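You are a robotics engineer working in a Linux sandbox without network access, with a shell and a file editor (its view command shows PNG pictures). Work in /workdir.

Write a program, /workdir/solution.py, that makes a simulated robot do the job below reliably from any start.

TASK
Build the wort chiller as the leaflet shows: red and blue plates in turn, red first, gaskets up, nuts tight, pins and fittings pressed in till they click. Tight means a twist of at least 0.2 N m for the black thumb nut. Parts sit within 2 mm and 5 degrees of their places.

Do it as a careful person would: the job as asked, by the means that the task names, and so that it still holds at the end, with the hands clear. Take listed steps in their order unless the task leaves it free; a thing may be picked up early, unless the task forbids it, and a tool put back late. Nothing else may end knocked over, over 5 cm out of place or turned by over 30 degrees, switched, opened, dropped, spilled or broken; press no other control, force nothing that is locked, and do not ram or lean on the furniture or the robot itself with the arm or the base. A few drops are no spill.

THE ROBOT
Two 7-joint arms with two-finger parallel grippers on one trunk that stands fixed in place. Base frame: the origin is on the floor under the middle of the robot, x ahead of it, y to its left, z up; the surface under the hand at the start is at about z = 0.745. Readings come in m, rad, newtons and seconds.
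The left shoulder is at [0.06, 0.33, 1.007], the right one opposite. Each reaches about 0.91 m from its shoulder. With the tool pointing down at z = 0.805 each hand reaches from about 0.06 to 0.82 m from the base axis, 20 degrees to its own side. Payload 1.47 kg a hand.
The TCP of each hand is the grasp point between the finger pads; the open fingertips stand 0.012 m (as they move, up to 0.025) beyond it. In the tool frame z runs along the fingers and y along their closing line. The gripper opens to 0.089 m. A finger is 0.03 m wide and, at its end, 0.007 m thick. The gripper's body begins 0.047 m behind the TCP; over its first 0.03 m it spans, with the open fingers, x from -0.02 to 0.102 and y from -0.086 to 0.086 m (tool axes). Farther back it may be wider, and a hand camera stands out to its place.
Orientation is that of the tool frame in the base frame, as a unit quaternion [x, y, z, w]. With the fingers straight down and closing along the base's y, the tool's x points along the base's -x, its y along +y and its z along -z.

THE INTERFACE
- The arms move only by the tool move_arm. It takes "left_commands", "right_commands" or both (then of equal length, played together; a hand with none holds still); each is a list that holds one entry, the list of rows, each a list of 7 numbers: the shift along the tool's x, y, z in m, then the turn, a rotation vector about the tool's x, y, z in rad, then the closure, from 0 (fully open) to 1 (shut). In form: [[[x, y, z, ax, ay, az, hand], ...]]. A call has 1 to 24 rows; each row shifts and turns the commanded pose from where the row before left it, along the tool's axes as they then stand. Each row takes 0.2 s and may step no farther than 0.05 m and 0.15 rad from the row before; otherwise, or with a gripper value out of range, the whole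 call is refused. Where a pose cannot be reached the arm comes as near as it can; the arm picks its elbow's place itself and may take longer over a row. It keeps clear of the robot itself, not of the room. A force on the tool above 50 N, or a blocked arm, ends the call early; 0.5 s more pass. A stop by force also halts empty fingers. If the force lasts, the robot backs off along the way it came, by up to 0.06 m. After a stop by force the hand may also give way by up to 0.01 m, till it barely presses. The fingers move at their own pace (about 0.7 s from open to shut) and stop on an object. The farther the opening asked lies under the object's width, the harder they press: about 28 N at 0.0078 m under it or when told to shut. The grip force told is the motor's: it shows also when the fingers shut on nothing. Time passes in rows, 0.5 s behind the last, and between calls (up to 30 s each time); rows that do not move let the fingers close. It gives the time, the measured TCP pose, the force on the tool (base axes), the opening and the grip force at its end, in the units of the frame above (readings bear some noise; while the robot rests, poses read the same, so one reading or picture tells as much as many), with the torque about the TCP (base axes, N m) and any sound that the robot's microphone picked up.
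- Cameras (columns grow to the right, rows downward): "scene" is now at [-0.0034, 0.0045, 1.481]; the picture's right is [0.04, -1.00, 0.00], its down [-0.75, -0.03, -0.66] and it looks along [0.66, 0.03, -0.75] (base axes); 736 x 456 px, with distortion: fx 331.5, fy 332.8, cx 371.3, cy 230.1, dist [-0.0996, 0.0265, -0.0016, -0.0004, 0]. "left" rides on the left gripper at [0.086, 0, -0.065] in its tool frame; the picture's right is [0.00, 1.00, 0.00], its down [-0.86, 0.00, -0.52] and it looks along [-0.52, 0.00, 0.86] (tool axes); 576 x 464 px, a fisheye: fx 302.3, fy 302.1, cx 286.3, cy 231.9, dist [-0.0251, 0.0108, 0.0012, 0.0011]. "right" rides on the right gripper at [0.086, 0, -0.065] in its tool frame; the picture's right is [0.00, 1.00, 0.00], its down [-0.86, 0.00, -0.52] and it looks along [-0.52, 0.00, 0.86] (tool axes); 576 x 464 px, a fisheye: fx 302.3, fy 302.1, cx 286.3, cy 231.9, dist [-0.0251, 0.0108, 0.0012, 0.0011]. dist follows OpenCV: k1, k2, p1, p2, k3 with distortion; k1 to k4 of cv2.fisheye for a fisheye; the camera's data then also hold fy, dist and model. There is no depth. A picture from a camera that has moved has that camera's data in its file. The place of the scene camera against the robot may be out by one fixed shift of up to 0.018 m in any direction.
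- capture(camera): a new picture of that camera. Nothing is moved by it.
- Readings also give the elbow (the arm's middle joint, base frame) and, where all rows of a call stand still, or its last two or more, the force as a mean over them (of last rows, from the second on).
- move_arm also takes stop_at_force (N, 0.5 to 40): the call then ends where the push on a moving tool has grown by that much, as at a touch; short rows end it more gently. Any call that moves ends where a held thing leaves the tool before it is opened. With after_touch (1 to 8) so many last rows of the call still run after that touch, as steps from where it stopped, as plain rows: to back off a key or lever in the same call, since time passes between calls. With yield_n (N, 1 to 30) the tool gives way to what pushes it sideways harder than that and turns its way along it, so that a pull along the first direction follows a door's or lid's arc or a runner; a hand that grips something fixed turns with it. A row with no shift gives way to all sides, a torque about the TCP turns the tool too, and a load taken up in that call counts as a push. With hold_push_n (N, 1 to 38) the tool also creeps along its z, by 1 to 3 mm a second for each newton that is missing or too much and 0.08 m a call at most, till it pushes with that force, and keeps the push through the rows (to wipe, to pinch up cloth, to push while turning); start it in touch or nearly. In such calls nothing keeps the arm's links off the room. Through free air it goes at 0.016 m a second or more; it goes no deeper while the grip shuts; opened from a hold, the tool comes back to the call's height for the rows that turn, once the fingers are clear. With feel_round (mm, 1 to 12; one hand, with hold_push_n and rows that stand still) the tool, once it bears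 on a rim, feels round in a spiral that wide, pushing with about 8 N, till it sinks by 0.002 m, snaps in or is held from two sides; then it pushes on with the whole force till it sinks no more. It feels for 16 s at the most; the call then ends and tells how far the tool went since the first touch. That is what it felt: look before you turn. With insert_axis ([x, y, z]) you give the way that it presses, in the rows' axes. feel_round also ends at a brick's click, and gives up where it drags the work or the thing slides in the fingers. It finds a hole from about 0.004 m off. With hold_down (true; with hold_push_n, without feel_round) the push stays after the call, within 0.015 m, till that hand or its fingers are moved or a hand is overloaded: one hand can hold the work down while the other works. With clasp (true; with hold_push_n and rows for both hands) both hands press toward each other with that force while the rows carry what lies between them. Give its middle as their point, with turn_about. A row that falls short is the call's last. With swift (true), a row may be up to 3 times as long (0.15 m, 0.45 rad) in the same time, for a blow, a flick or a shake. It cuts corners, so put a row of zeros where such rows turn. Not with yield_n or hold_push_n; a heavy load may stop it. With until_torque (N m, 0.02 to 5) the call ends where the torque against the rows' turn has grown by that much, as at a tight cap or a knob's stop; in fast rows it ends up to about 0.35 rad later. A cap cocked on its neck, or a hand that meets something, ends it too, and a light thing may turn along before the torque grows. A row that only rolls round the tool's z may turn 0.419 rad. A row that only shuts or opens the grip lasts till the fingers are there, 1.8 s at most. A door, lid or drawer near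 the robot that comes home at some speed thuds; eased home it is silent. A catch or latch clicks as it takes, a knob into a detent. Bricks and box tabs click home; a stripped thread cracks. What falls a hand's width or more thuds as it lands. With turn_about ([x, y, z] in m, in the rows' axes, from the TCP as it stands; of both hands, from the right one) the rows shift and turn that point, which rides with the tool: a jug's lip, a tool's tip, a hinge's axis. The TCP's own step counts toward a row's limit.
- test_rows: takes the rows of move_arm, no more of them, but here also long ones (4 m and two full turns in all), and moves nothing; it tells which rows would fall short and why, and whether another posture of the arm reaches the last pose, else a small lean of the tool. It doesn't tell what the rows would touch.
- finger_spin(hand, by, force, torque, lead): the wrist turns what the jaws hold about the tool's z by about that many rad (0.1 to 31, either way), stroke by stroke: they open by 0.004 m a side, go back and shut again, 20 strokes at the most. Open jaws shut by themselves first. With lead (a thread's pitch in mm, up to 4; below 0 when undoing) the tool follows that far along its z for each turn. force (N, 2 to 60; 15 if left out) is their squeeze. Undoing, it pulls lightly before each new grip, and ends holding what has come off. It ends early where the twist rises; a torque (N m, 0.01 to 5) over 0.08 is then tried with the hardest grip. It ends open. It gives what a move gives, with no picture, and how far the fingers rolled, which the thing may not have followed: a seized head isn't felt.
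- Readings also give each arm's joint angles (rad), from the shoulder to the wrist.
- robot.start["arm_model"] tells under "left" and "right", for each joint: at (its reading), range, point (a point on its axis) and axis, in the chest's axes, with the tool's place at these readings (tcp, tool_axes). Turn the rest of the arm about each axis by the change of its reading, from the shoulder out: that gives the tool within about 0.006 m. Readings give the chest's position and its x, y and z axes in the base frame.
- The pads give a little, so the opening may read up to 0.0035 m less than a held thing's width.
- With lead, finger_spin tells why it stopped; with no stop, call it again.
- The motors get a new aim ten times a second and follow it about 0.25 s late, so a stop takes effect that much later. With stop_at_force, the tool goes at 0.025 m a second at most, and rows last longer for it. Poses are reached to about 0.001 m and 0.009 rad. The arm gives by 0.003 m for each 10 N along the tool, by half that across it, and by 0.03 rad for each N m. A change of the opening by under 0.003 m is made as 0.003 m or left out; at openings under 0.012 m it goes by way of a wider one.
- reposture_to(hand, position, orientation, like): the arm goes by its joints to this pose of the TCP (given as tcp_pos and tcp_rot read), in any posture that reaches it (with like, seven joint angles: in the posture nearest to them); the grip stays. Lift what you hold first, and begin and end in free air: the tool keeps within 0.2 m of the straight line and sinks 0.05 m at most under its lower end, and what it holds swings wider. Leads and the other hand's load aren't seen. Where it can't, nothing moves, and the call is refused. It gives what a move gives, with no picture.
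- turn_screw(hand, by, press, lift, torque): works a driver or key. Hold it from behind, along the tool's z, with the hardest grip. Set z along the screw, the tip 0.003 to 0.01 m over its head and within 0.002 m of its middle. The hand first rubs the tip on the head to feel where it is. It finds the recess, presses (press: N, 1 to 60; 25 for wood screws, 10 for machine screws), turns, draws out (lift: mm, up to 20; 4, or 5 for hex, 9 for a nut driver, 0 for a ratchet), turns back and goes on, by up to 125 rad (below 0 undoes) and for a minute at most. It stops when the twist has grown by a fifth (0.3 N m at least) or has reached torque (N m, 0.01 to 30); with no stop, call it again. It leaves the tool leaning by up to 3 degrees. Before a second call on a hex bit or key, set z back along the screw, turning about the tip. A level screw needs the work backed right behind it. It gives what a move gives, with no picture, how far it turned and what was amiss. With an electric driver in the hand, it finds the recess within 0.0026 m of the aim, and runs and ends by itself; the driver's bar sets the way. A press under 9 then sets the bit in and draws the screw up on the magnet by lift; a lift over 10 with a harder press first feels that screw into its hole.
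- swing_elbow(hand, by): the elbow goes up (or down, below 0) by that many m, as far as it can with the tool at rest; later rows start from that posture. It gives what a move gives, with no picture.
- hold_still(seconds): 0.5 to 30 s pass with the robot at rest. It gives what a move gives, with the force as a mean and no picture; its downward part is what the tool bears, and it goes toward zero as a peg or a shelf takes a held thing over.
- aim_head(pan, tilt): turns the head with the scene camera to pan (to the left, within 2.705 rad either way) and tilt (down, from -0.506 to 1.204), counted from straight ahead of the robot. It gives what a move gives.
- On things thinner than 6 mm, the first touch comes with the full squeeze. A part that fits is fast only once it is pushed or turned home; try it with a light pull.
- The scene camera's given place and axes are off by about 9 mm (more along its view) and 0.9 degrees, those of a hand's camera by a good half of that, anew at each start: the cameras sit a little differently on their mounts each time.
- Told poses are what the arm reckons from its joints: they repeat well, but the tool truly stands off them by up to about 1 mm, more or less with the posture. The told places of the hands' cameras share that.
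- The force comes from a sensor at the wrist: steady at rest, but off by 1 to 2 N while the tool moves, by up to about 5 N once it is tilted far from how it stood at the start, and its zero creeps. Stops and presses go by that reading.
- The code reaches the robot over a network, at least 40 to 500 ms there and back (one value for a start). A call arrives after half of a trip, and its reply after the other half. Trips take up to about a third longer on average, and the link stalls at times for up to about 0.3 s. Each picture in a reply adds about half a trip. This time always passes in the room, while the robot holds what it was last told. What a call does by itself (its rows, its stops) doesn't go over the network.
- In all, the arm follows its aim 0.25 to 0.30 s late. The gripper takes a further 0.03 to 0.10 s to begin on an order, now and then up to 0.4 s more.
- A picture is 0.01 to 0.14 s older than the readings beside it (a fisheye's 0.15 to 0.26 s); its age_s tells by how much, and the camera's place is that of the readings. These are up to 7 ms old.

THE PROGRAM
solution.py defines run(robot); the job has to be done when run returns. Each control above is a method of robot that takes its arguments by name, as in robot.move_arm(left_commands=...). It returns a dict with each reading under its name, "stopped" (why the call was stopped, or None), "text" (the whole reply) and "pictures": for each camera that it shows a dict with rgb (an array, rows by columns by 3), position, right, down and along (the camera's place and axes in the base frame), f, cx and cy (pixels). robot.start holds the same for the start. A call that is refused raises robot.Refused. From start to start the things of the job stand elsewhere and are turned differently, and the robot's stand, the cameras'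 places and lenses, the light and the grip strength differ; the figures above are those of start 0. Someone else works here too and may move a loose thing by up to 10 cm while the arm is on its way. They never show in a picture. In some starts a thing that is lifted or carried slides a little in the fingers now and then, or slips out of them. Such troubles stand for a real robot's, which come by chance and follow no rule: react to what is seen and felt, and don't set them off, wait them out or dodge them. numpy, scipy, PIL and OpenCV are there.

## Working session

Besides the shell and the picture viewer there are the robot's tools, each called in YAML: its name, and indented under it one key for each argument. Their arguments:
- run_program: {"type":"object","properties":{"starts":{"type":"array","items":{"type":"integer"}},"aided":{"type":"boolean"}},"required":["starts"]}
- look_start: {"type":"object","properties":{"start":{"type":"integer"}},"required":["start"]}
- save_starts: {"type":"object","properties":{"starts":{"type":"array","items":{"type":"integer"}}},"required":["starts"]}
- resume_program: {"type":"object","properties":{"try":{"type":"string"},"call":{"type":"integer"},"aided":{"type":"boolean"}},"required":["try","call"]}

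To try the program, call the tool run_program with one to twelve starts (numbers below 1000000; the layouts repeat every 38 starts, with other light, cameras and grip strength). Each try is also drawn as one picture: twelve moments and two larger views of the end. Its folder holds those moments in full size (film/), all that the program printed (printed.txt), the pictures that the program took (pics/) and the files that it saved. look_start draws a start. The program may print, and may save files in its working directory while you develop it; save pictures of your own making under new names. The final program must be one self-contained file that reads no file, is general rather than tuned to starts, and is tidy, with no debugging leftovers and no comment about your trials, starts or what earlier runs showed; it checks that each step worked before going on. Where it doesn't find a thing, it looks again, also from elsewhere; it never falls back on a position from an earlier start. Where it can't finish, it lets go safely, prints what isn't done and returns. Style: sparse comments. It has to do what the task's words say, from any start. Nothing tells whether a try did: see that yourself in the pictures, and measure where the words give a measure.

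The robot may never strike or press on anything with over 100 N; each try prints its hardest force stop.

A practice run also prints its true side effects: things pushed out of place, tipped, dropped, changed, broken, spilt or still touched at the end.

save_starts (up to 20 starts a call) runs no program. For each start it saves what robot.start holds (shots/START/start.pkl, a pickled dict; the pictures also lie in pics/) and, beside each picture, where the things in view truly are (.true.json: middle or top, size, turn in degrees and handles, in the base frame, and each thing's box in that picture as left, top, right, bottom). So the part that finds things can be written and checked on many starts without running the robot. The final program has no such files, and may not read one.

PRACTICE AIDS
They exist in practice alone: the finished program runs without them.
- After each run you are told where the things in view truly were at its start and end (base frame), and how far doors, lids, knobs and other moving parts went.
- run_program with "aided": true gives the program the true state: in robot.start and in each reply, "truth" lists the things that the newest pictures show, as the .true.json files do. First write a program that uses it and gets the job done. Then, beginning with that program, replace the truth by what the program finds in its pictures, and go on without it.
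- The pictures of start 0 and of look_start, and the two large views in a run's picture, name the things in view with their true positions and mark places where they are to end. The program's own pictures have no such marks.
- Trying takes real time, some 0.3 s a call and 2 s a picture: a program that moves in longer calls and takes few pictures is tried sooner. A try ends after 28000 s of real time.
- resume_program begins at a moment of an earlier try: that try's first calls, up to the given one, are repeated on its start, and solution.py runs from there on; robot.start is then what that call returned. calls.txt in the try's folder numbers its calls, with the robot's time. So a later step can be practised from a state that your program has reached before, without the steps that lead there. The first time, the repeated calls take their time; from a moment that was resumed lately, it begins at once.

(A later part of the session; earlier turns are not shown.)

```bash
cd /workdir/dev; cat p5_bench.py p6_stock.py
```

```text
# ---------------------------------------------------------------- the table and the ways over it

CRUISE = TABLE_Z + 0.11


class Bench:
    """What stands on the table, and how the arms get about over it."""

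    def __init__(self, robot):
        self.robot, self.arms = robot, [Arm(robot, side) for side in ('left', 'right')]
        self.desk, self.active, self.seat, self.cruise = None, None, None, CRUISE
        self.loose, self.built, self.fixed = [], [], []

    @property
    def things(self):
        return self.loose + self.built + self.fixed

    @property
    def table(self):
        return self.desk.pose

    @property
    def loaded(self):
        return next((arm for arm in self.arms if arm.load), None)

    def room(self, points):
        """Distance from the walls at the table's left and back, and from the leaflet that leans there."""
        x, y, z = self.table.inv()(points).T
        leaflet = np.maximum(0.9 * (0.045 + 0.45 * z - x), np.abs(y) - 0.26)
        return np.min([0.534 - y, 0.6 + y, 0.3 - x, leaflet], axis=0)

    def on_table(self, points, margin):
        """Which of the points are over the free part of the table top, or within a margin of it."""
        x, y, _ = np.abs(self.table.inv()(points).T) - self.desk.shape[0].half[:, None]
        return (np.maximum(x, y) < margin) & (self.room(points) > -0.012 - margin)

    def clearance(self, points, ignore=(), radius=0.):
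        least = self.room(points).min()
        low = points[points[:, 2] < self.cruise + 0.02 + radius]
        for part in self.things + [self.desk]:
            near = low[norm(low - part.pose.p) < part.radius + 0.02 + radius]
            if len(near) and part not in ignore:
                least = min(least, part.distance(near).min())
        return least - radius

    def bulk(self, arm):
        points = hand_points(round(arm.gap / MM), 10 * MM)
        return np.vstack([points, arm.hold(skin(arm.load.shape, 10 * MM))]) if arm.load else points

    def aloft(self, arm, pose, rise=0.):
        lowest = pose(self.bulk(arm))[:, 2].min()
        inward = unit((arm.shoulder - pose.p) * [1, 1, 0])
        return pose.raised(max(self.cruise + rise - lowest, 0)).shifted(0.5 * rise * inward)

    def roomy(self, arm, goal):
        """Whether an arm reaches a pose, well clear of the walls."""
        q = arm.posture(goal)
        return q is not None and min(self.room(goal(self.bulk(arm))).min(), self.room(arm.kin.links(q)[1]).min() - 0.05) > 0.01

    def swing_is_free(self, arm, first, last):
        bulk, gaps = self.bulk(arm), []
        for q in np.linspace(first, last, 16):
            tool, links = arm.kin.links(q)
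            points = tool(bulk)
            gaps.append(min(self.room(points).min(), self.clearance(links, radius=0.055), self.clearance(points) + 0.008,
                            points[:, 2].min() - (self.cruise - 0.025)))
        return min(gaps) > min(0.015, gaps[0] - 0.003, gaps[-1] - 0.003)

    def swing(self, arm, goal):
        """Goes by the joints to a pose over the goal, on a way that has been checked."""
        for rise in (0, 0.025, 0.06, 0.11):
            start, end = self.aloft(arm, arm.aim, rise), self.aloft(arm, goal, rise)
            first, last = arm.kin.solve(start, arm.q, arm.q[2]), arm.posture(end)
            if first is not None and last is not None and self.swing_is_free(arm, first, last):
                if norm(start.p - arm.aim.p) > MM:
                    arm.move(self.aloft(arm, arm.aim), start)
                try:
                    arm.jump(end, last)
                    arm.mishaps += [end] * bool(arm.stopped)
                    return not arm.stopped
                except self.robot.Refused:
                    continue
        return False

    def rise(self, arm):
        arm.aim = arm.pose
        arm.move(self.aloft(arm, arm.pose))

    def parking(self, arm):
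        ahead = self.table.R[:, 0]
        return Pose(arm.shoulder + 0.33 * ahead, pointing(self.table.yaw))

    def park(self, arm):
        if not self.swing(arm, self.parking(arm)):
            raise Trouble(f'the {arm.side} arm has no free way back')

    def travel(self, arm, goal):
        if self.active not in (arm, None):
            self.park(self.active)
        self.active = arm
        ahead = self.parking(arm).p + 0.2 * self.table.R[:, 0] - 0.08 * UP
        stops = [Pose(p, pointing(arm.bearing(p))) for p in ((arm.aim.p + goal.p) / 2, ahead)] + [self.parking(arm)]
        if not (self.swing(arm, goal) or any(self.swing(arm, stop) and self.swing(arm, goal) for stop in stops)):
            raise Trouble(f'the {arm.side} arm has no free way')
        if norm(goal.p - arm.aim.p) > MM and not arm.move(self.aloft(arm, goal), goal):
            raise Trouble(f'the {arm.side} hand met something on its way')

    def find_table(self, views):
        _, desk = candidates(views, 'table', flat(0.5, 0, 0), (0.9, 1.2), 1, cell=10 * MM)[0]
        refine([(v, desk) for v in views], [], [Freedom(desk.pose, (20, 20, 0, 0, 0, 3), [(desk, 'pose')])], (12, 8, 5))
        ahead = desk.pose.R[:, 0] @ desk.pose.p > 0
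        self.desk = Part('table', flat(*desk.pose.p[:2], TABLE_Z, desk.pose.yaw + (0 if ahead else PI)))

    def tour(self, turn=0.):
        """Pictures of each half of the table from several sides."""
        views = {arm: [] for arm in self.arms}
        for side, arms in ((-1, self.arms[::-1]), (1, self.arms)):
            for x, y, z, azimuth, gap in ((-.18, .03, .18, 0, FULL_GAP), (-.15, .2, .15, -90, FULL_GAP),
                                          (-.12, .33, .17, 0, FULL_GAP), (-.15, .31, .15, 80, .05),
                                          (-.15, .27, .16, 140, .025)):
                goal = self.table @ Pose((x, side * y, z), pointing(side * np.radians(azimuth) + turn))
                arm = next((a for a in arms if self.roomy(a, self.aloft(a, goal))), None)
                if arm:
                    self.travel(arm, self.aloft(arm, goal))
                    if abs(arm.gap - gap) > 3 * MM:
                        arm.grip(gap)
                    views[arm].append(arm.look())
        return views
# ---------------------------------------------------------------- keeping track of the parts

STOCK = {'red plate': 4, 'blue plate': 4, 'cover': 1, 'base': 1, 'holder': 1, 'thermometer': 1, 'pin': 2, 'nut': 4,
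         'red fitting': 2, 'blue fitting': 2}
SOCKETS = {'pin': [flat(-HOLDER_PITCH, 0, 6 * MM), flat(0, 0, 6 * MM)], 'thermometer': [flat(HOLDER_PITCH, 0, 28 * MM)]}
SURE, CONVINCING = 0.58, {'fitting': 0.52, 'thermometer': 0.62, 'pin': 0.66, 'nut': 0.7}


def refit(views, part, others):
    """Fits a part near where it was last seen."""
    if part.tilted:
        return fit(views, [part], others, (1.5, 1.5, 0.5, 0.7, 0.7, 1.5), frame=flat(*part.middle))
    part.pose = flat(*part.pose.p[:2], part.level, part.pose.yaw)
    return fit(views, [part], others, (4, 4, 0.4, 0, 0, 0 if part.kind in ROUND else 3))


class Store(Bench):
    """Finds the parts, and finds them again when they have been moved or have fallen."""

    def known(self, kind):
        return [p for p in self.things + [a.load for a in self.arms if a.load] if p.kind == kind]

    def lacking(self):
        return [kind for kind, count in STOCK.items() if len(self.known(kind)) < count]

    def calibrate(self, arm, views):
        mount_by_fingers(views)
        plates = [p for kind in ('red plate', 'blue plate')
                  for score, p in candidates(views, kind, self.table @ flat(-0.09, 0, 0), (0.21, 0.53), 4) if score > 0.35]
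        good = len(plates) > 1 and mount_by_plates(views, plates) > 0.8
        arm.mount = views[0].mount
        return good

    def survey(self):
        first = {arm: arm.view(self.robot.start) for arm in self.arms}
        self.find_table(list(first.values()))
        for arm in self.arms:
            self.park(arm)
        views = self.tour()
        self.arms = [arm for arm in self.arms if len(views[arm]) > 2]
        if not all([self.calibrate(arm, views[arm]) for arm in self.arms]):
            more = self.tour(turn=0.5)
            views = {arm: views[arm] + more[arm] for arm in self.arms}
            if not all([self.calibrate(arm, views[arm]) for arm in self.arms]):
                raise Trouble('the hand cameras could not be calibrated')
        for arm in self.arms:
            first[arm].mount = arm.mount
        views = [view for arm in self.arms for view in views[arm]]
        self.find_table(views + [first[arm] for arm in self.arms])
        self.sweep(views)
        for turn in (0.5, -0.5):
            if self.lacking():
                self.sweep_again(turn)
        if self.lacking():
            raise Hopeless('not found: ' + ', '.join(self.lacking()))

    def guesses(self, views, kind, around=None):
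        """Where a part may be, if it stands as it was laid out."""
        if kind in SOCKETS:
            return [Part(kind, holder.pose @ socket) for holder in self.known('holder') for socket in SOCKETS[kind]]
        region, half, count = self.table @ flat(-0.09, 0, 0), (0.215, 0.525), STOCK[kind] + 10
        if around is not None:
            region, half, count = Pose(around, self.table.R), [0.13 + Part(kind, Pose()).radius] * 2, STOCK[kind] + 4
        found = [part for score, part in candidates(views, kind, region, half, count) if score > 0.3]
        if kind == 'holder':
            found = [Part(kind, p.pose @ flat(x * MM, 0, 0)) for p in found[:3] for x in range(-40, 41, 8)]
            found.sort(key=lambda p: -refit(nearest(views, p), p, []))
            found = [Part(kind, p.pose @ flat(0, 0, 0, turn)) for p in found[:2] for turn in (0, PI)]
            found.sort(key=lambda p: -sum(refit(nearest(views, p), Part(k, p.pose @ s), []) for k in SOCKETS for s in SOCKETS[k]))
        return found

    def vacant(self, part):
        """Whether a part would be on the table here, and not inside another."""
        body = part.shape[0]
        probe = part.pose(body.centre + body.half * [0.6, 0.6, 0.2 if 'plate' in part.kind else 0.6]
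                          * list(product((1, -1), repeat=3)))
        beneath = ('rest', 'holder', 'base') if part.kind in SOCKETS else ('rest',)
        return self.on_table(part.middle[None], 0)[0] and all(
            p.distance(probe).min() > 0 for p in self.things if p.kind not in beneath)

    def enter(self, part):
        {'base': self.built, 'holder': self.fixed}.get(part.kind, self.loose).append(part)
        if 'plate' in part.kind and not part.stray:
            self.fixed.append(Part('rest', flat(*part.pose.p[:2], part.level, part.pose.yaw)))

    def forget(self, part):
        self.loose, self.built, self.fixed = ([p for p in parts if p is not part]
                                              for parts in (self.loose, self.built, self.fixed))

    def confirm(self, views, part):
        """Fits a part where it was last seen; it is struck off the list if the pictures don't show it there."""
        before = part.pose
        if not nearest(views, part) or refit(views, part, self.things) > SURE - 0.08:
            return True
        self.forget(part)
        part.pose = before
        return False

    def recheck(self, views, around, radius):
        """Makes sure that the things in plain view round a place are still where they were."""
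        for part in self.known('holder') + list(self.loose):
            others = [p for p in self.things if p is not part]
            marks = part.pose(skin(part.shape[:1], 1)[1::2] + UP * 2 * MM)
            seen = [v for v in nearest(views, part) if v.shows(marks, others).all()]
            if seen and not part.tilted and norm((part.pose.p - around)[:2]) < radius:
                self.confirm(seen, part)

    def look_at(self, point, count=3):
        """Pictures of a place from above, from different sides."""
        options = []
        for arm in sorted(self.arms, key=lambda a: norm(a.shoulder - point)):
            for turn, back in product((0, 1.2, -1.2, 2.4), (0, 0.05, 0.1, 0.18)):
                goal = Pose((*point[:2], TABLE_Z + 0.16), pointing(arm.bearing(point) + turn, 2 * back))
                goal = self.aloft(arm, goal.shifted(-back * unit((point - arm.shoulder) * [1, 1, 0])))
                if (arm, turn) not in [o[:2] for o in options] and self.roomy(arm, goal):
                    options.append((arm, turn, goal))
        views = []
        for arm, _, goal in options[:count]:
            self.travel(arm, goal)
            if arm.gap < 0.08:
                arm.grip(FULL_GAP)
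            views.append(arm.look())
        return views

    def hunt(self, views, kind, around):
        buried = [p for p in self.built if 'plate' in p.kind][:-1]
        known = [p for p in self.things if p not in buried]
        return hunt(views, kind, around, known, self.on_table, 6 if kind in ROUND else 3) if views else []

    def fly_high(self, hidden):
        """Sets the height of the ways over what lies about, and higher while a big part may lie anywhere."""
        tops = [p.outline()[:, 2].max() + 0.02 for p in self.loose if p.stray]
        self.cruise = max([CRUISE + 0.045 * (hidden and any(kind not in ROUND for kind in self.lacking()))] + tops)

    def search(self, around, seat=None):
        """Looks at a place from three sides for the missing parts, however they may lie."""
        self.fly_high(bool(self.built))
        views = self.look_at(around)
        self.recheck(views, around, 0.2)
        for kind in self.lacking() if views else ():
            starts = [[part] for part in self.guesses(views, kind, around) if self.vacant(part)][:4]
            if kind in ('base', 'holder'):
                fits = [(0, refit(views, part, self.things), part) for part, in starts]
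            else:
                starts += [lies(kind, pose, self.things) for _, pose in self.hunt(views, kind, around)]
                starts += [[Part(kind, seat.raised(z * MM)) for z in range(-3, 20, 3)]] if seat else []
                fits = sorted((pin_down(views, parts, self.things) for parts in starts), key=lambda f: -f[0])
            for _, good, part in fits:
                if good > CONVINCING.get(family(kind), 0.72) and kind in self.lacking() and self.vacant(part):
                    self.enter(part)
        self.fly_high(False)

    def sweep(self, views):
        """Enters the missing parts that pictures of the whole table show, and looks closer where they only hint."""
        hints = []
        for kind in self.lacking():
            for part in self.guesses(views, kind):
                if kind in self.lacking() and self.vacant(part):
                    hints.append(Part(kind, part.pose))
                    if refit(nearest(views, part), part, self.things) > SURE + 0.2 * bool(self.built[1:]):
                        self.enter(part)
        places = [self.table((x, y, 0)) for x in (-0.2, 0) for y in (-0.42, -0.21, 0, 0.21, 0.42)]
        for kind in self.lacking():
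            traces = [found for place in places if kind not in ('base', 'holder')
                      for found in self.hunt(nearest(views, Part(kind, Pose(place)), 4), kind, place)[:2]]
            leads = [Part(kind, pose) for _, pose in sorted(traces, key=lambda found: -found[0])]
            own = [p for p in hints if p.kind == kind and self.vacant(p)]
            visited = []
            for place in [p.middle for p in own[:1] + leads[:3] + own[1:3]]:
                if kind in self.lacking() and all(norm(place - other) > 0.05 for other in visited):
                    visited.append(place)
                    self.search(place)

    def sweep_again(self, turn):
        self.fly_high(bool(self.built))
        views = [view for own in self.tour(turn).values() for view in own]
        self.recheck(views, self.table.p, 1)
        self.sweep(views)
        self.fly_high(False)
```

```bash
cd /workdir/dev; cat p7_hands.py
```

```text
# ---------------------------------------------------------------- taking parts, and setting them down

# width in the grip, opening on the way there, height of the fingertips over the part's foot (mm)
GRIPS = {'pin': (8, 24, 31), 'plate': (52, 59, -6), 'cover': (22, 36, 13.5), 'nut': (24, 36, 4),
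         'fitting': (18, 30, 7), 'thermometer': (32, 44, -1)}
LEANS = np.radians([0, 8, -6, 15, -12, 22, 30, 38])
# the tilts (degrees) at which a part may be set down, if not just upright
STANDS = {'nut': (0, 90, -90), 'thermometer': (58, -58, 70, -70)}


class Grasp(Pose):
    """The tool's pose in the frame of a part, with the part's width there and the opening on the way."""

    def __init__(self, pose, width, opening=None):
        super().__init__(pose.p, pose.R)
        self.width, self.opening = width, opening or width + 7 * MM


def grip_of(part):
    return np.array(GRIPS[family(part.kind)]) * MM


def grasp(part, azimuth, lean, cant=0., along=0., ease=0., reach=0.):
    """The tool leans along the pads and cants across them; it holds the part off its middle by along,
    less deep by ease, and past its axis by reach."""
    width, opening, low = grip_of(part)
    R = pointing(azimuth, lean) @ exp_rot([cant, 0, 0])
    height = 0.014 * abs(np.sin(lean)) + reach * abs(np.cos(lean))
    z = low + ease + height - abs(cant) * width / 2 if R[2, 2] < 0.01 else part.top - 3.5 * MM - height
    tip = np.array([along * np.cos(azimuth), 0, z]) + R[:, 2] * reach
    return Grasp(Pose(tip - R[:, 2] * fingertip(width), R), width, None if part.stray else opening)


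def styles(part, turning=False):
    """The kinds of grasp to try on a part, each with its drawback; turning ones stand it up from any pose."""
    if 'plate' in part.kind:
        return [(4 * abs(lean) + (lean < 0) + 25 * abs(cant) + abs(along) / 15 + 0.5 * ease, (lean, cant, along * MM, ease * MM))
                for lean, cant, along, ease in product(LEANS, (0, 0.1, -0.1), (0, -22, 22, -44, 44), (0, 4, 6.5))]
    if turning and part.tilted:
        return [(2 * abs(abs(lean) - part.pose.tilt) + 6 / reach, (lean, 0, 0, 0, reach * MM))
                for lean, reach in product(np.radians(range(-150, 151, 10)), (10, 7, 4, 2.5, 1.5))
                if abs(abs(lean) - part.pose.tilt) < 1.1 and (abs(lean) < 1.6) == (part.pose.tilt < 2.2)]
    if part.tilted and part.kind in ROUND:
        return [(4 / reach - lean, (lean, 0, 0, 0, reach * MM)) for lean, reach in product(LEANS[-3:], (9, 6, 4))
                if part.pose.tilt - lean < 0.6 and (part.kind == 'thermometer' or part.pose.tilt < 0.6)]
    return [((8 if part.kind in ROUND else 4) * abs(lean) + (lean < 0) + 0.6 * ease, (lean, 0, 0, ease * MM))
            for lean, ease in product(LEANS, (0, 4) if part.stray else (0,))]


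def grasps(part, style):
    count = 24 if part.kind in ROUND else 4 if part.kind == 'cover' else 2
    return [grasp(part, azimuth, *style) for azimuth in np.arange(count) * 2 * PI / count]


def clutches(part):
    """Grasps from above, also by one end or end to end, that only get a small part out of a corner."""
    points = np.mgrid[-16:17, -16:17, -22:57].reshape(3, -1).T * MM
    points = part.pose(points[part.distance(part.pose(points)) < 0.4 * MM])
    steep, foot = abs(part.pose.R[2, 2]), np.r_[points[:, :2].mean(0), points[:, 2].min() + 2.5 * MM]
    for turn, lean in product(range(0, 360, 15 if steep > 0.99 else 180 if steep > 0.2 else 90), np.radians([0, 15, -12, 30])):
        azimuth = np.arctan2(*part.pose.R[1::-1, 2]) + np.radians(turn)
        R, ahead = pointing(azimuth, lean), pointing(azimuth)[:, 0]
        for slide in np.arange(-36, 37, 4) * MM:
            tip = foot + slide * ahead + UP * 0.016 * abs(np.sin(lean))
            x, y, z = ((points - tip) @ R).T
            near, firm = y[(np.abs(x) < 0.019) & (z < 0.004)], y[(np.abs(x) < 0.011) & (z < -MM)]
            if len(firm) > 30 and np.ptp(near) - np.ptp(firm) < 1.2 * MM:
                width = np.ptp(near)
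                tool = Pose(tip + R[:, 1] * (near.min() + width / 2) - R[:, 2] * fingertip(width), R)
                yield 5 + 4 * abs(lean) + abs(slide) / 0.008 + 2 * (width > 0.05), Grasp(part.pose.inv() @ tool, width)


def way_out(tool):
    """Upward, but between the jaws."""
    return unit(UP - tool.R[2, 1] * tool.R[:, 1])


class Hands(Store):
    @property
    def base(self):
        return self.built[0]

    def strain(self, arm, tool, gap, part, hanging=0.):
        """How awkward a pose at a part is for an arm: infinite where it is out of reach or too tight."""
        if tool.R[2, 2] > 0.01 or norm(tool((0, 0, -0.247)) - arm.shoulder) > STRETCH + 0.08:
            return np.inf
        hand = tool(hand_points(round(gap / MM)))
        lifts = (0, 0.012, 0.03) if abs(tool.R[2, 1]) > 0.12 else (0,)
        room = min(self.clearance(hand + lift * way_out(tool), [part]) for lift in lifts)
        q = arm.posture(tool) if room > 1.5 * MM else None
        aloft = tool.raised(max(self.cruise + 3 * MM + hanging - hand[:, 2].min(), 0))
        if q is None or abs(q[6]) > 2.9 or arm.kin.solve(aloft, q) is None:
            return np.inf
        links = arm.kin.links(q)[1]
        room = min(room, self.clearance(links, [part], 0.05))
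        awkward = max(norm(links[3] - arm.shoulder) - 0.61, 0) / 0.02 + 5 * (abs(q[6]) > 2.7)
        for bad in arm.mishaps:
            if norm((bad.p - tool.p)[:2]) < 0.025:
                awkward += 2 * (abs(bad.R[:, 1] @ tool.R[:, 1]) > 0.9) + 2 * (bad.R[:, 2] @ tool.R[:, 2] > 0.995)
        return np.inf if room < 1.5 * MM else max(8 * MM - room, 0) / (3 * MM) + awkward

    def takes(self, arm, part, holds):
        hanging = max(grip_of(part)[2], 0) + 0.021 * (part.kind == 'thermometer')
        return [self.strain(arm, part.pose @ hold, hold.opening, part, hanging) for hold in holds]

    def ways(self, arm, part, seat, style):
        """Ways to take a part and to hold it on its seat, as (strain, grasp, turned seat)."""
        holds = grasps(part, style)
        takes, n = self.takes(arm, part, holds), len(holds)
        if min(takes) == np.inf:
            return []
        place = (self.base.pose @ seat).raised(8 * MM - style[3] if 'plate' in part.kind else 0)
        puts = [self.strain(arm, place @ hold, hold.width + 9 * MM, part) for hold in holds]
        if part.kind == 'cover':  # held lengthwise it hides most of the base
            puts = np.add(puts, [3, 0, 3, 0])
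        return [(takes[i] + puts[j] + 0.02 * abs(wrap(2 * PI * (j - i) / n + place.yaw - part.pose.yaw)),
                 holds[i], seat @ flat(0, 0, 0, 2 * PI * (j - i) / n))
                for i, j in product(range(n), repeat=2) if part.kind in ROUND or (i - j) % (n // 2) == 0]

    def plan(self, parts, seat):
        """The arm, part, grasp and turned seat that strain least, if there are any; the busy arm is preferred."""
        choices = [(drawback + (arm is not self.active) + 0.1 * norm(part.pose.p - arm.shoulder), arm, part, style)
                   for arm, part in product(self.arms, parts) for drawback, style in styles(part)]
        best = (np.inf,)
        for drawback, arm, part, style in sorted(choices, key=lambda choice: choice[0]):
            if drawback > best[0] - (3.2 if 'plate' in part.kind else 0.5):
                break
            options = [(cost + drawback, arm, part, *way) for cost, *way in self.ways(arm, part, seat, style)]
            best = min([best] + options, key=lambda option: option[0])
        return best[1:]

    def fetch(self, kind, seat):
        """Picks up a part for a seat on the base, a fallen one first; gives the arm and the seat as turned for it."""
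        self.seat = seat
        for turn in (0.5, -0.5) * 5:
            parts = [p for p in self.loose if p.kind == kind]
            first = [p for p in parts if p.stray] or parts
            if self.loaded and self.loaded.seat:
                return self.loaded, self.loaded.seat
            if self.loaded:
                self.search(self.set_down(self.loaded))
            elif not parts:
                self.sweep_again(turn)
                if turn < 0 and not any(p.kind == kind for p in self.loose):
                    raise Hopeless(f'a {kind} is nowhere on the table')
            elif way := self.plan(first, seat):
                self.pick(*way)
            elif not (self.shift(first[0]) or 'plate' in kind and self.drag(first[0])):
                if len(first) == len(parts):
                    raise Hopeless(f'no hand can take a {kind} from where it lies')
                first[0].stray = False
        raise Hopeless(f'a {kind} could not be picked up')

    def pick(self, arm, part, hold, seat=None):
        count, arm.seat = len(self.things), seat
        if not (self.approach(arm, part, hold) and self.take(arm, part, hold)) and len(self.things) < count:
            self.search(part.middle)

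    def approach(self, arm, part, hold):
        count, planned, opening = len(self.things), part.pose.p, hold.opening
        self.travel(arm, self.aloft(arm, part.pose @ hold))
        arm.grip(opening)
        view = arm.look()
        self.recheck([view], planned, 0.16)
        if len(self.things) < count or not self.confirm([view], part) or norm(part.pose.p - planned) > 6 * MM:
            return False
        goal = part.pose @ hold
        height = part.outline()[:, 2].max() + 0.018 - goal(hand_points(round(opening / MM)))[:, 2].min()
        ready = goal.shifted(way_out(goal) * min(height, 0.06))
        if not arm.move(Pose((*ready.p[:2], max(arm.aim.p[2], ready.p[2])), ready.R), ready):
            arm.mishaps.append(goal)
            self.rise(arm)
            self.forget(part)
            return False
        return self.confirm([arm.look()], part) and norm(part.pose.p - planned) < 8 * MM

    def take(self, arm, part, hold):
        goal = part.pose @ hold
        ready = goal.shifted(way_out(goal) * ((arm.aim.p - goal.p) @ way_out(goal)))
        touched = not arm.move(ready, goal, stop_at_force=6)
        self.forget(part)
        if arm.pose.p[2] - goal.p[2] < 2.5 * MM:
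            if touched:
                arm.move(arm.pose.raised(1.2 * MM))
            arm.grip(0)
            if abs(arm.gap - hold.width) < 2.5 * MM:
                arm.load, arm.hold, arm.width = part, arm.pose.inv() @ part.pose, hold.width
                arm.hold.p[1] = hold.inv().p[1]
                arm.first_hold, arm.origin = arm.hold, None if part.stray else part.pose
                for hand in self.arms:
                    hand.clicked = False
                arm.move(arm.aim.raised(0.022), step=0.008)
                arm.move(self.aloft(arm, arm.aim))
                self.fly_high(False)
                return True
            arm.grip(hold.opening)
        arm.mishaps.append(goal)
        arm.move(ready)
        self.rise(arm)
        return False

    def free_places(self, part, hold):
        """Poses in which a part can be set down from a grasp."""
        if 'plate' in part.kind:
            return [p.pose @ flat(0, 0, 0, turn) for p in self.known('rest') for turn in (0, PI)
                    if self.clearance(p.pose(skin(part.shape[:1], 0.01) + 4 * MM * UP), [part]) > 3 * MM]
        spots = self.table(grid((0.121, 0.37), 0.03).reshape(-1, 3) - [0.11, 0, 0])
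        room = np.min([p.distance(spots + 0.01 * UP) for p in self.things if p is not part], axis=0) - part.radius
        worth = np.where(room > 0.01, np.minimum(room, 0.05) - 0.05 * norm(spots - self.base.pose.p), -np.inf)
        chosen, places = [], []
        while worth.max() > -np.inf and len(chosen) < 10:
            chosen.append(spots[worth.argmax()])
            worth[norm(spots - chosen[-1]) < 0.07] = -np.inf
        turns = [exp_rot(hold.R[:, 1] * tilt) for tilt in np.radians(STANDS.get(part.kind, [0]))]
        for R in turns + [part.pose.R] * (part.tilted and part.kind in ROUND):
            stand = rested(Part(part.kind, Pose(UP, R)), []).pose
            if (stand @ hold)(hand_points(round(hold.opening / MM)))[:, 2].min() > TABLE_Z - 0.045:
                places += [flat(*spot[:2], 0, yaw) @ stand for spot in chosen for yaw in np.arange(12) * PI / 6]
        return places

    def resting_place(self, arm, part, hold, home=None):
        """The best free place for a part in this grasp, as (strain, pose); it may be let go a little over it.

        A part that can't be stood up yet is laid so that the next grasp can do that."""
        best, places = (np.inf, None), [home] * bool(home) + self.free_places(part, hold)
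        options = [(drop + 15 * round(place.tilt, 2), place.raised(drop * MM)) for place in places for drop in (0, 4, 8)]
        for drawback, place in sorted(options, key=lambda option: option[0]):
            if best[0] < drawback + 2:
                break
            cost = drawback + self.strain(arm, place @ hold, hold.opening, part)
            if place.tilt > 0.05 and cost < best[0]:
                again = Pose(place(part.shape[0].centre) + 0.022 * UP, pointing(np.arctan2(*place.R[1::-1, 2]), -0.35))
                cost += 0.5 * self.strain(arm, again, grip_of(part)[1], part)
            best = min(best, (cost, place), key=lambda option: option[0])
        return best

    def shift(self, part):
        """Picks up a part that lies badly, to set it down better; tells whether there was a way."""
        holds = [(drawback + 5 * abs((part.pose @ hold).R[2, 1]), hold) for drawback, style in styles(part, turning=True)
                 for hold in grasps(part, style) if abs((part.pose @ hold).R[2, 1]) < 0.3]
        holds += clutches(part) if part.kind in ROUND else []
        options = [(drawback + self.takes(arm, part, [hold])[0], arm, hold) for arm in self.arms for drawback, hold in holds]
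        best, tried = (np.inf,), set()
        for cost, arm, hold in sorted(options, key=lambda option: option[0]):
            key = arm, round(hold.R[2, 2], 1), round(hold.R[2, 0], 1)
            if key not in tried and cost < best[0] - 3:
                tried.add(key)
                best = min(best, (cost + self.resting_place(arm, part, hold)[0], arm, part, hold), key=lambda b: b[0])
        if best[1:]:
            self.pick(*best[1:])
        return bool(best[1:])

    def set_down(self, arm):
        """Puts the load where it came from, or on a free place; gives the place."""
        part, hold = arm.load, Grasp(arm.hold.inv(), arm.width)
        place = self.resting_place(arm, part, hold, arm.origin)[1]
        if place is None:
            raise Trouble(f'there is no place to set the {part.kind} down')
        goal = place @ hold
        self.travel(arm, self.aloft(arm, goal))
        arm.move(goal.raised(0.02))
        arm.move(goal.raised(-MM), stop_at_force=3)
        self.let_go(arm)
        return place.p

    def let_go(self, arm):
        arm.load = None
        arm.grip(min(arm.gap + 9 * MM, FULL_GAP))
        arm.aim = arm.pose
        arm.move(arm.aim.raised(0.02), step=0.008)
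        self.rise(arm)

    def poke(self, part, points, radius):
        """An arm, and its pose with the shut fingertips on the first of the points, that suits them all."""
        best = (np.inf, None, None)
        for lean, arm, turn in product(LEANS, self.arms, np.arange(12) * PI / 6):
            drawback = 8 * abs(lean) + (lean < 0) + (arm is not self.active) + 0.2 * abs(wrap(turn))
            if drawback < best[0] - 0.5:
                R = pointing(heading(arm.pose) + turn, lean)
                tools = [Pose(point + UP * radius * abs(np.sin(lean)) - R[:, 2] * fingertip(0), R) for point in points]
                cost = drawback + max(self.strain(arm, tool, 0, part) for tool in tools)
                best = min(best, (cost, arm, tools[0]), key=lambda option: option[0])
        return best[1:]

    def drag(self, plate):
        """Draws a plate into the open with the fingertips on its top; tells whether there was a way."""
        body = plate.pose(skin(plate.shape[:1], 8 * MM) * [1, 1, 0] + 4 * MM * UP)
        fingers = np.array([(x, y, 6) for x in (-16, 0, 16) for y in (-34, 34)]) * MM
        gap = lambda points: self.clearance(points, [plate, self.desk])
        options, first = [], min(gap(body), 0) - MM
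        for yaw, length in product(plate.pose.yaw + np.arange(16) * PI / 8, (0.02, 0.035, 0.055, 0.085)):
            step = length * np.array([np.cos(yaw), np.sin(yaw), 0])
            end = flat(*(plate.middle + step)[:2], TABLE_Z, plate.pose.yaw)
            if self.desk.distance(end(fingers * [1.3, 1.3, 0])).max() < MM and min(
                    gap(body + t * step) for t in np.linspace(0.1, 1, 8)) > first:
                options.append((min(gap(end(fingers)), 0.015) + min(gap(body + step), 0.01) - 0.1 * length, step))
        top = plate.pose(UP * (PLATE_H + 0.018 * np.sin(plate.pose.tilt)))
        for _, step in sorted(options, key=lambda option: -option[0])[:6]:
            arm, touch = self.poke(plate, [top, top + step], 0.016)
            if arm:
                self.travel(arm, self.aloft(arm, touch))
                arm.grip(0)
                arm.move(touch.raised(0.025))
                arm.lower(0.045, 3)
                arm.move(arm.aim.shifted(step), step=4 * MM, hold_push_n=7)
                self.rise(arm)
                self.forget(plate)
                self.search(plate.middle + step)
                return True
        return False
```

```bash
cd /workdir/dev; cat p8_job.py p9_run.py
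```

```text
# ---------------------------------------------------------------- the job

# heights over the seat at which a part is still clear, and at which it has surely been taken (mm)
ENTRIES = {'pin': (12, 9), 'nut': (16, 13), 'fitting': (13, 9.5), 'thermometer': (24, 15)}
STACK_TOP, PIN_TOP, NUT_GAP, ROLL, TIGHT = BASE_H + 8 * PLATE_H, 68 * MM, 0.033, 2.85, 0.23
# where else to try a plate that rests on a pin: along, across (mm) and turned (rad)
NUDGES = [(0, 0, 0), (1.2, 0, 0), (-1.2, 0, 0), (0, 0, 0.016), (0, 0, -0.016), (0, 1.2, 0), (0, -1.2, 0)]


class Job(Hands):
    def fit_built(self, views, pose):
        """Fits what has been built so far as one body, from a pose of the base; tells whether it is there."""
        marks, before = [p for p in self.built if p.kind in ('base', 'cover')], self.base.pose
        self.move_built(flat(*pose.p[:2], TABLE_Z, pose.yaw))
        first, loads = self.base.pose, [a.load for a in self.arms if a.load]
        good = fit(views, marks, self.things + loads, (3, 3, 0.4, 0.1, 0.1, 2), (8, 4, 2.5, 2.5))
        self.move_built(self.base.pose, first, marks)
        if good < 0.5:
            self.move_built(before)
        return good >= 0.5

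    def find_base(self):
        before, views = self.base.pose, self.look_at(self.base.pose.p)
        poses = [before] + [p.pose for _, p in candidates(views, 'base', Pose(before.p, self.table.R), (0.24, 0.24), 5)]
        return any(self.fit_built(views, flat(*p.p, before.yaw + wrap(p.yaw - before.yaw, PI))) for p in poses)

    def locate(self, view):
        """Finds the base afresh, then the lean of each bare pin."""
        others = self.things + [a.load for a in self.arms if a.load]
        if sum(len(Trace(view, p, others)) for p in self.built if p.kind in ('base', 'cover')) < 30:
            return
        if not self.fit_built([view], self.base.pose):
            self.rise(self.active)
            if self.loaded:
                self.search(self.set_down(self.loaded))
            raise Trouble('the base has moved' if self.find_base() else 'the base is not where it was')
        for pin in [p for p in self.built if p.kind == 'pin' and self.built[-1].kind in ('pin', 'red plate', 'blue plate')]:
            before, ray = pin.pose, pin.pose((0, 0, PIN_L)) - view.pose.p
            pivot = flat(*before((0, 0, 6 * MM)), np.arctan2(ray[1], ray[0]))
            end_on = norm(ray[:2]) < -0.5 * ray[2]
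            if fit([view], [pin], others, (0.15, 0.15, 0, 2, 2 * end_on, 0), frame=pivot) < SURE or pin.pose.tilt > 0.06:
                pin.pose = before

    def move_built(self, pose, before=None, but=()):
        change = pose @ (before or self.base.pose).inv()
        for part in self.built:
            if part not in but:
                part.pose = change @ part.pose

    def measure_load(self, arm, view):
        """Finds how the load sits between the pads, also when it has slid down."""
        part = arm.load
        pads = flat(*view.tool((0, 0, 0.015)), heading(view.tool))
        cant = np.degrees(abs(arm.hold.R[1, 2]))
        sigma = (1.5, 0.3, 1, 0.4 + cant, 3, 2 if part.kind == 'cover' else 0.5)
        if part.kind in ROUND:
            sigma = (0.6, 0.3, 0.6, 0.3, 0.7, 0)
        best = (0.45, view.tool @ arm.hold)
        for z, pitch in [(0, 0), *product((-4 * MM, -8 * MM), (0, 0.08, -0.08))]:
            part.pose = pads @ Pose(UP * z, exp_rot([0, pitch, 0])) @ pads.inv() @ view.tool @ arm.hold
            good = fit([view], [part], self.things, sigma, (5, 3, 2.5), pads)
            best = max(best, (good + 20 * z - 0.5 * abs(pitch), part.pose), key=lambda b: b[0])
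            if best[0] > 0.75 or not (good or z):
                break
        part.pose, arm.hold = best[1], view.tool.inv() @ best[1]
        slide = arm.first_hold.inv() @ arm.hold
        by_the_rim = 'plate' in part.kind and arm.hold.inv()(UP * fingertip(arm.width))[2] > -MM
        if slide.tilt > 0.12 or norm(slide.p) > 9 * MM or by_the_rim and slide.p[2] < -2.2 * MM:
            arm.seat = None
            raise Trouble(f'the {part.kind} has slid in the hand')

    def over(self, arm, seat, height):
        return (upright(self.base.pose) @ seat).raised(height) @ arm.hold.inv()

    def viewpoint(self, arm, seat, height):
        """Where to hold the load, over its seat or a wide one somewhat off it, so that the base shows."""
        goal = self.over(arm, seat, height)
        if arm.load.kind in ROUND:
            return goal
        marks = self.base.pose([(x * i, y * j, z) for i, j in CORNERS for x, y, z in (
            (STUD_X, STUD_Y, STUD_TOP), (0.1, 0.05, 0.025), (PIN_X - 4 * MM, 0, PIN_TOP + MM), (PIN_X, 0, PIN_TOP + MM))])
        axis, offsets = (1, (45, 60)) if arm.load.kind == 'cover' else (0, (24, 36, 48))
        options = [goal.shifted(self.base.pose.R[:, axis] * d * MM * k) for d in offsets for k in (1, -1)]
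        options = [g for g in options if arm.posture(g) is not None and self.clearance(g(self.bulk(arm))) > 2.5 * MM]
        return max(options, default=goal, key=lambda g: arm.preview(g).shows(marks, [Part(arm.load.kind, g @ arm.hold)])
                   @ (0.1 / norm(marks - g(arm.mount.p))) - 20 * norm(g.p - goal.p))

    def sight(self, arm):
        view = arm.look()
        self.measure_load(arm, view)
        self.locate(view)

    def seated(self, kind, seat, above):
        """The part, if there is one, that has got to a seat or near enough over it, be it by a fall."""
        for part in [p for p in self.things if p.kind == kind]:
            off = (self.base.pose @ seat).inv() @ part.pose
            square = off.tilt < 0.15 if kind in ROUND else off.tilt < 0.03 and abs(wrap(off.yaw, PI)) < 0.05
            if square and norm(off.p[:2]) < 3.5 * MM and -3 * MM < off.p[2] < above:
                if part in self.loose:
                    self.forget(part)
                    self.built.append(part)
                    part.pose = self.base.pose @ seat
                return part
        return None

    def beside(self, arm, seat):
        return norm((arm.load.pose.p - self.base.pose(seat.p))[:2])

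    def left_to_go(self, arm, seat):
        return arm.load.pose.p[2] - self.base.pose(seat.p)[2]

    def release(self, arm, seat, rise):
        """Lets go of a part on its seat, and looks whether it has stayed there."""
        part, height = arm.load, self.left_to_go(arm, seat)
        arm.load = None
        arm.grip(arm.width + 9 * MM)
        arm.aim = arm.pose
        arm.move(arm.aim.raised(rise))
        view, place, others = arm.look(), self.base.pose @ seat, list(self.things)
        part.pose = place
        self.built.append(part)
        if part.kind in ROUND:
            there = arm.clicked or any(fit([view], [Part(part.kind, place.raised(z))], others, (1, 1, 2, 0.5, 0.5, 0)) > 0.3
                                       for z in (0, height / 2, height))
        else:
            good = fit([view], [part], others, (2, 2, 2, 0.7, 0.7, 1.5))
            there = good > 0.5 and abs(part.pose.p[2] - place.p[2]) < 2.8 * MM and part.pose.tilt < 0.03
        if not there:
            self.forget(part)
            raise Lost(f'the {part.kind} does not sit in its place', place.p)
        self.locate(view)
        return part

    def stack(self, kind, level):
        """Lays a plate or the cover over the pins."""
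        seat = flat(0, 0, BASE_H + level * PLATE_H)
        if self.seated(kind, seat, 3 * MM):
            return
        arm, seat = self.fetch(kind, seat)
        clear = STUD_TOP - seat.p[2]
        entry, enough = (clear, 4 * MM) if kind == 'cover' else (PIN_TOP - seat.p[2], 9.5 * MM)
        self.travel(arm, self.viewpoint(arm, seat, clear + 0.022))
        self.sight(arm)
        for x, y, turn in NUDGES:
            near = self.viewpoint(arm, seat, entry + 7 * MM)
            if not arm.move(Pose((*near.p[:2], arm.aim.p[2]), near.R), near, stop_at_force=5):
                raise Trouble(f'the {kind} met something over the base')
            self.sight(arm)
            a, b = self.base.pose.inv()([p.pose((0, 0, PIN_L)) for p in self.built if p.kind == 'pin'])
            tips = Pose() if kind == 'cover' else flat(*(a + b)[:2] / 2, 0, (a - b)[1] / (a - b)[0])
            aim = flat(x * MM, y * MM, 0, turn) @ tips @ seat
            arm.move(self.over(arm, aim, entry + 7 * MM))
            arm.settle(self.over(arm, aim, entry + 3 * MM))
            error = arm.aim.p - self.over(arm, aim, entry + 3 * MM).p + 0.5 * MM * arm.inward
            if arm.lower(8 * MM, 3, step=1.5 * MM):
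                arm.move(self.over(arm, aim if kind == 'cover' else seat, -4 * MM).shifted(error), stop_at_force=4.5)
            if self.left_to_go(arm, seat) < enough:
                break
            if not arm.move(arm.aim.raised(entry + 7 * MM - self.left_to_go(arm, seat)), stop_at_force=6):
                break
        else:
            arm.seat = None
            raise Trouble(f'the {kind} does not go over the pins')
        self.release(arm, seat, 0.035 + clear)

    def enter_hole(self, arm, seat, force):
        """Lowers a small part till it has gone in, or over, by a few millimetres."""
        kind = arm.load.kind
        clear, taken = np.array(ENTRIES[family(kind)]) * MM
        for _ in range(3):
            self.travel(arm, self.viewpoint(arm, seat, clear + 0.026))
            self.sight(arm)
            arm.settle(self.over(arm, seat, clear + 4 * MM))
            arm.lower(clear + 6 * MM, force, yield_n=1.5)
            if self.left_to_go(arm, seat) > taken - MM and not arm.clicked:
                arm.read(arm.send([[0] * 6 + [arm.closure]], hold_push_n=8, feel_round=4,
                                  insert_axis=(-arm.pose.R[2]).tolist()))
            if self.left_to_go(arm, seat) < taken and self.beside(arm, seat) < 4 * MM or arm.clicked:
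                return
            arm.move(arm.aim.raised(clear + 0.015 - self.left_to_go(arm, seat)))
        arm.seat = None
        raise Trouble(f'the {kind} does not find its place')

    def press_in(self, kind, seat):
        part = self.seated(kind, seat, (ENTRIES[family(kind)][1] + 0.5) * MM)
        if part is None:
            arm, seat = self.fetch(kind, seat)
            self.enter_hole(arm, seat, 5)
            arm.press(15, self.left_to_go(arm, seat) + 1.5 * MM)
            if kind == 'pin' and arm.clicked:
                arm.settle(self.over(arm, seat, self.left_to_go(arm, seat)))
            part = self.release(arm, seat, 0.05)
        if not any(arm.clicked for arm in self.arms):
            self.push(part)

    def push(self, part):
        """Presses on a part's top with the shut fingers till it clicks, or is as far down as it goes."""
        arm, touch = self.poke(part, [part.pose(UP * part.top)], 0.015 if part.kind == 'thermometer' else 4 * MM)
        if arm is None:
            raise Hopeless(f'no hand can press the {part.kind} home')
        self.travel(arm, self.aloft(arm, touch.raised(0.02)))
        arm.grip(0)
        arm.settle(touch.raised(0.018))
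        arm.lower(0.02, 4)
        force = arm.press(38, arm.pose.p[2] - touch.p[2] + 3 * MM)
        height = arm.pose.p[2] - touch.p[2]
        arm.move(touch.raised(0.03))
        if not (arm.clicked or force > 30 and abs(height) < MM):
            self.forget(part)
            raise Lost(f'the {part.kind} has not clicked', part.middle)

    def put_nut(self, corner):
        seat = flat(corner[0] * STUD_X, corner[1] * STUD_Y, STUD_TOP - NUT_H)
        if not self.seated('nut', seat, 9 * MM):
            arm, seat = self.fetch('nut', seat)
            self.enter_hole(arm, seat, 4)
            self.release(arm, seat, 0.045)

    def stance(self, foot):
        """An arm, and the lean, with which the wrist can roll round and round over a nut."""
        for lean in np.radians([0, 2, 4, 6, 9]):
            for arm in sorted(self.arms, key=lambda a: norm(a.shoulder - foot) + 0.02 * (a is not self.active)):
                R = pointing(arm.bearing(foot), lean)
                q = arm.posture(Pose(foot + UP * 0.1 - R[:, 2] * fingertip(0.024), R))
                if q is not None:
                    return arm, R, lean
        raise Trouble('a nut is out of reach')

    def tighten(self, corner):
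        """Makes a nut tight; tells whether it was loose."""
        stud = flat(corner[0] * STUD_X, corner[1] * STUD_Y, STACK_TOP + COVER_H)
        nut = min(self.known('nut'), key=lambda p: norm(p.pose.p - self.base.pose(stud.p)))
        arm, R, lean = self.stance(self.base.pose(stud.p))
        place = lambda: Pose(self.base.pose(stud.p) + UP * (4.5 * MM + 0.024 * lean) - R[:, 2] * fingertip(0.024)
                             + R[:, 0] * 7 * MM * lean, R)
        self.travel(arm, place().raised(0.045))
        arm.grip(NUT_GAP)
        self.locate(arm.look())
        arm.settle(place().raised(0.022))
        if not arm.move(place(), stop_at_force=5):
            raise Trouble('the fingers do not go round a nut')
        loose = self.screw(arm, place().p[2])
        arm.grip(NUT_GAP)
        arm.aim = arm.pose
        arm.move(arm.aim.raised(0.045))
        view = arm.look()
        nut.pose = self.base.pose @ stud
        self.locate(view)
        good = fit([view], [nut], self.things, (0.7, 0.7, 3, 0.5, 0.5, 0))
        if good < 0.4 or nut.pose.p[2] - self.base.pose(stud.p)[2] > 2.5 * MM:
            raise Trouble('a nut is not down on the cover')
        return loose

    def screw(self, arm, height):
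        """Strokes of the wrist, till the nut resists right from the start of one; each ends turning forward."""
        for stroke in range(11):
            sunk = height - arm.pose.p[2]
            arm.roll(arm.sign * arm.q[6] - ROLL, NUT_GAP, 0.6 * sunk * (abs(sunk) > 1.2 * MM))
            arm.roll(2 * ROLL, 0, until_torque=TIGHT)
            if arm.stopped:
                turned = ROLL - arm.sign * arm.q[6]
                arm.roll(0.8 if turned < 1 else 2 * ROLL - turned, 0)
                if turned < 1:
                    return stroke > 0
        raise Trouble('a nut does not get tight')

    def tighten_all(self):
        """Goes round crosswise till all four nuts are tight at once."""
        firm = 0
        for corner in CORNERS * 4:
            firm = 1 if self.attempt(partial(self.tighten, corner)) else firm + 1
            if firm == 4:
                return
        raise Trouble('the nuts do not stay tight')

    def recover(self, trouble):
        """Gets the hand clear, and finds what has been lost."""
        arm = self.active
        if arm and arm.load:
            self.rise(arm)
        elif arm:
            self.let_go(arm)
        if isinstance(trouble, Lost):
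            seat = self.base.pose @ self.seat
            self.search(trouble.place, seat if norm((seat.p - trouble.place)[:2]) < 0.05 else None)
            if self.lacking():
                self.sweep_again(0)

    def attempt(self, step):
        trouble = None
        for _ in range(7):
            try:
                if trouble:
                    self.recover(trouble)
                return step()
            except Hopeless:
                raise
            except Trouble as latest:
                if self.loaded and str(latest) == str(trouble):
                    self.loaded.seat = None
                trouble = latest
        raise Hopeless(str(trouble))

    def withdraw(self, arm):
        """Sets down what a hand still holds, and takes the arm away."""
        with suppress(Trouble):
            if arm.load:
                self.rise(arm)
                self.set_down(arm)
        with suppress(Trouble):
            if arm.load:
                arm.lower(0.25, 4)
        if self.desk and arm is self.active:
            self.let_go(arm)
            self.swing(arm, self.parking(arm))

    def steps(self):
        yield 'finding the parts', self.survey
        for k in (1, -1):
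            yield 'a guide pin', partial(self.press_in, 'pin', flat(k * PIN_X, 0, 12 * MM))
        for level in range(8):
            yield f'plate {level + 1}', partial(self.stack, ('red plate', 'blue plate')[level % 2], level)
        yield 'the cover', partial(self.stack, 'cover', 8)
        for corner in CORNERS:
            yield 'putting on a nut', partial(self.put_nut, corner)
        yield 'tightening the nuts', self.tighten_all
        for i, j in CORNERS:
            kind = 'red fitting' if i == j else 'blue fitting'
            yield f'a {kind}', partial(self.press_in, kind, flat(i * PORT_X, j * PORT_Y, STACK_TOP + COVER_H))
        yield 'the thermometer', partial(self.press_in, 'thermometer', flat(0, 0, STACK_TOP + BOSS_TOP + 2 * MM))
def run(robot):
    job = Job(robot)
    steps = list(job.steps())
    for k, (name, step) in enumerate(steps):
        try:
            job.attempt(step)
        except (Trouble, robot.Refused) as trouble:
            print(f'Stopped: {trouble}. Not done: ' + ', '.join(name for name, _ in steps[k:]) + '.')
            break
    else:
        print('The chiller is built.')
    job.withdraw(job.loaded or job.active or job.arms[0])
```

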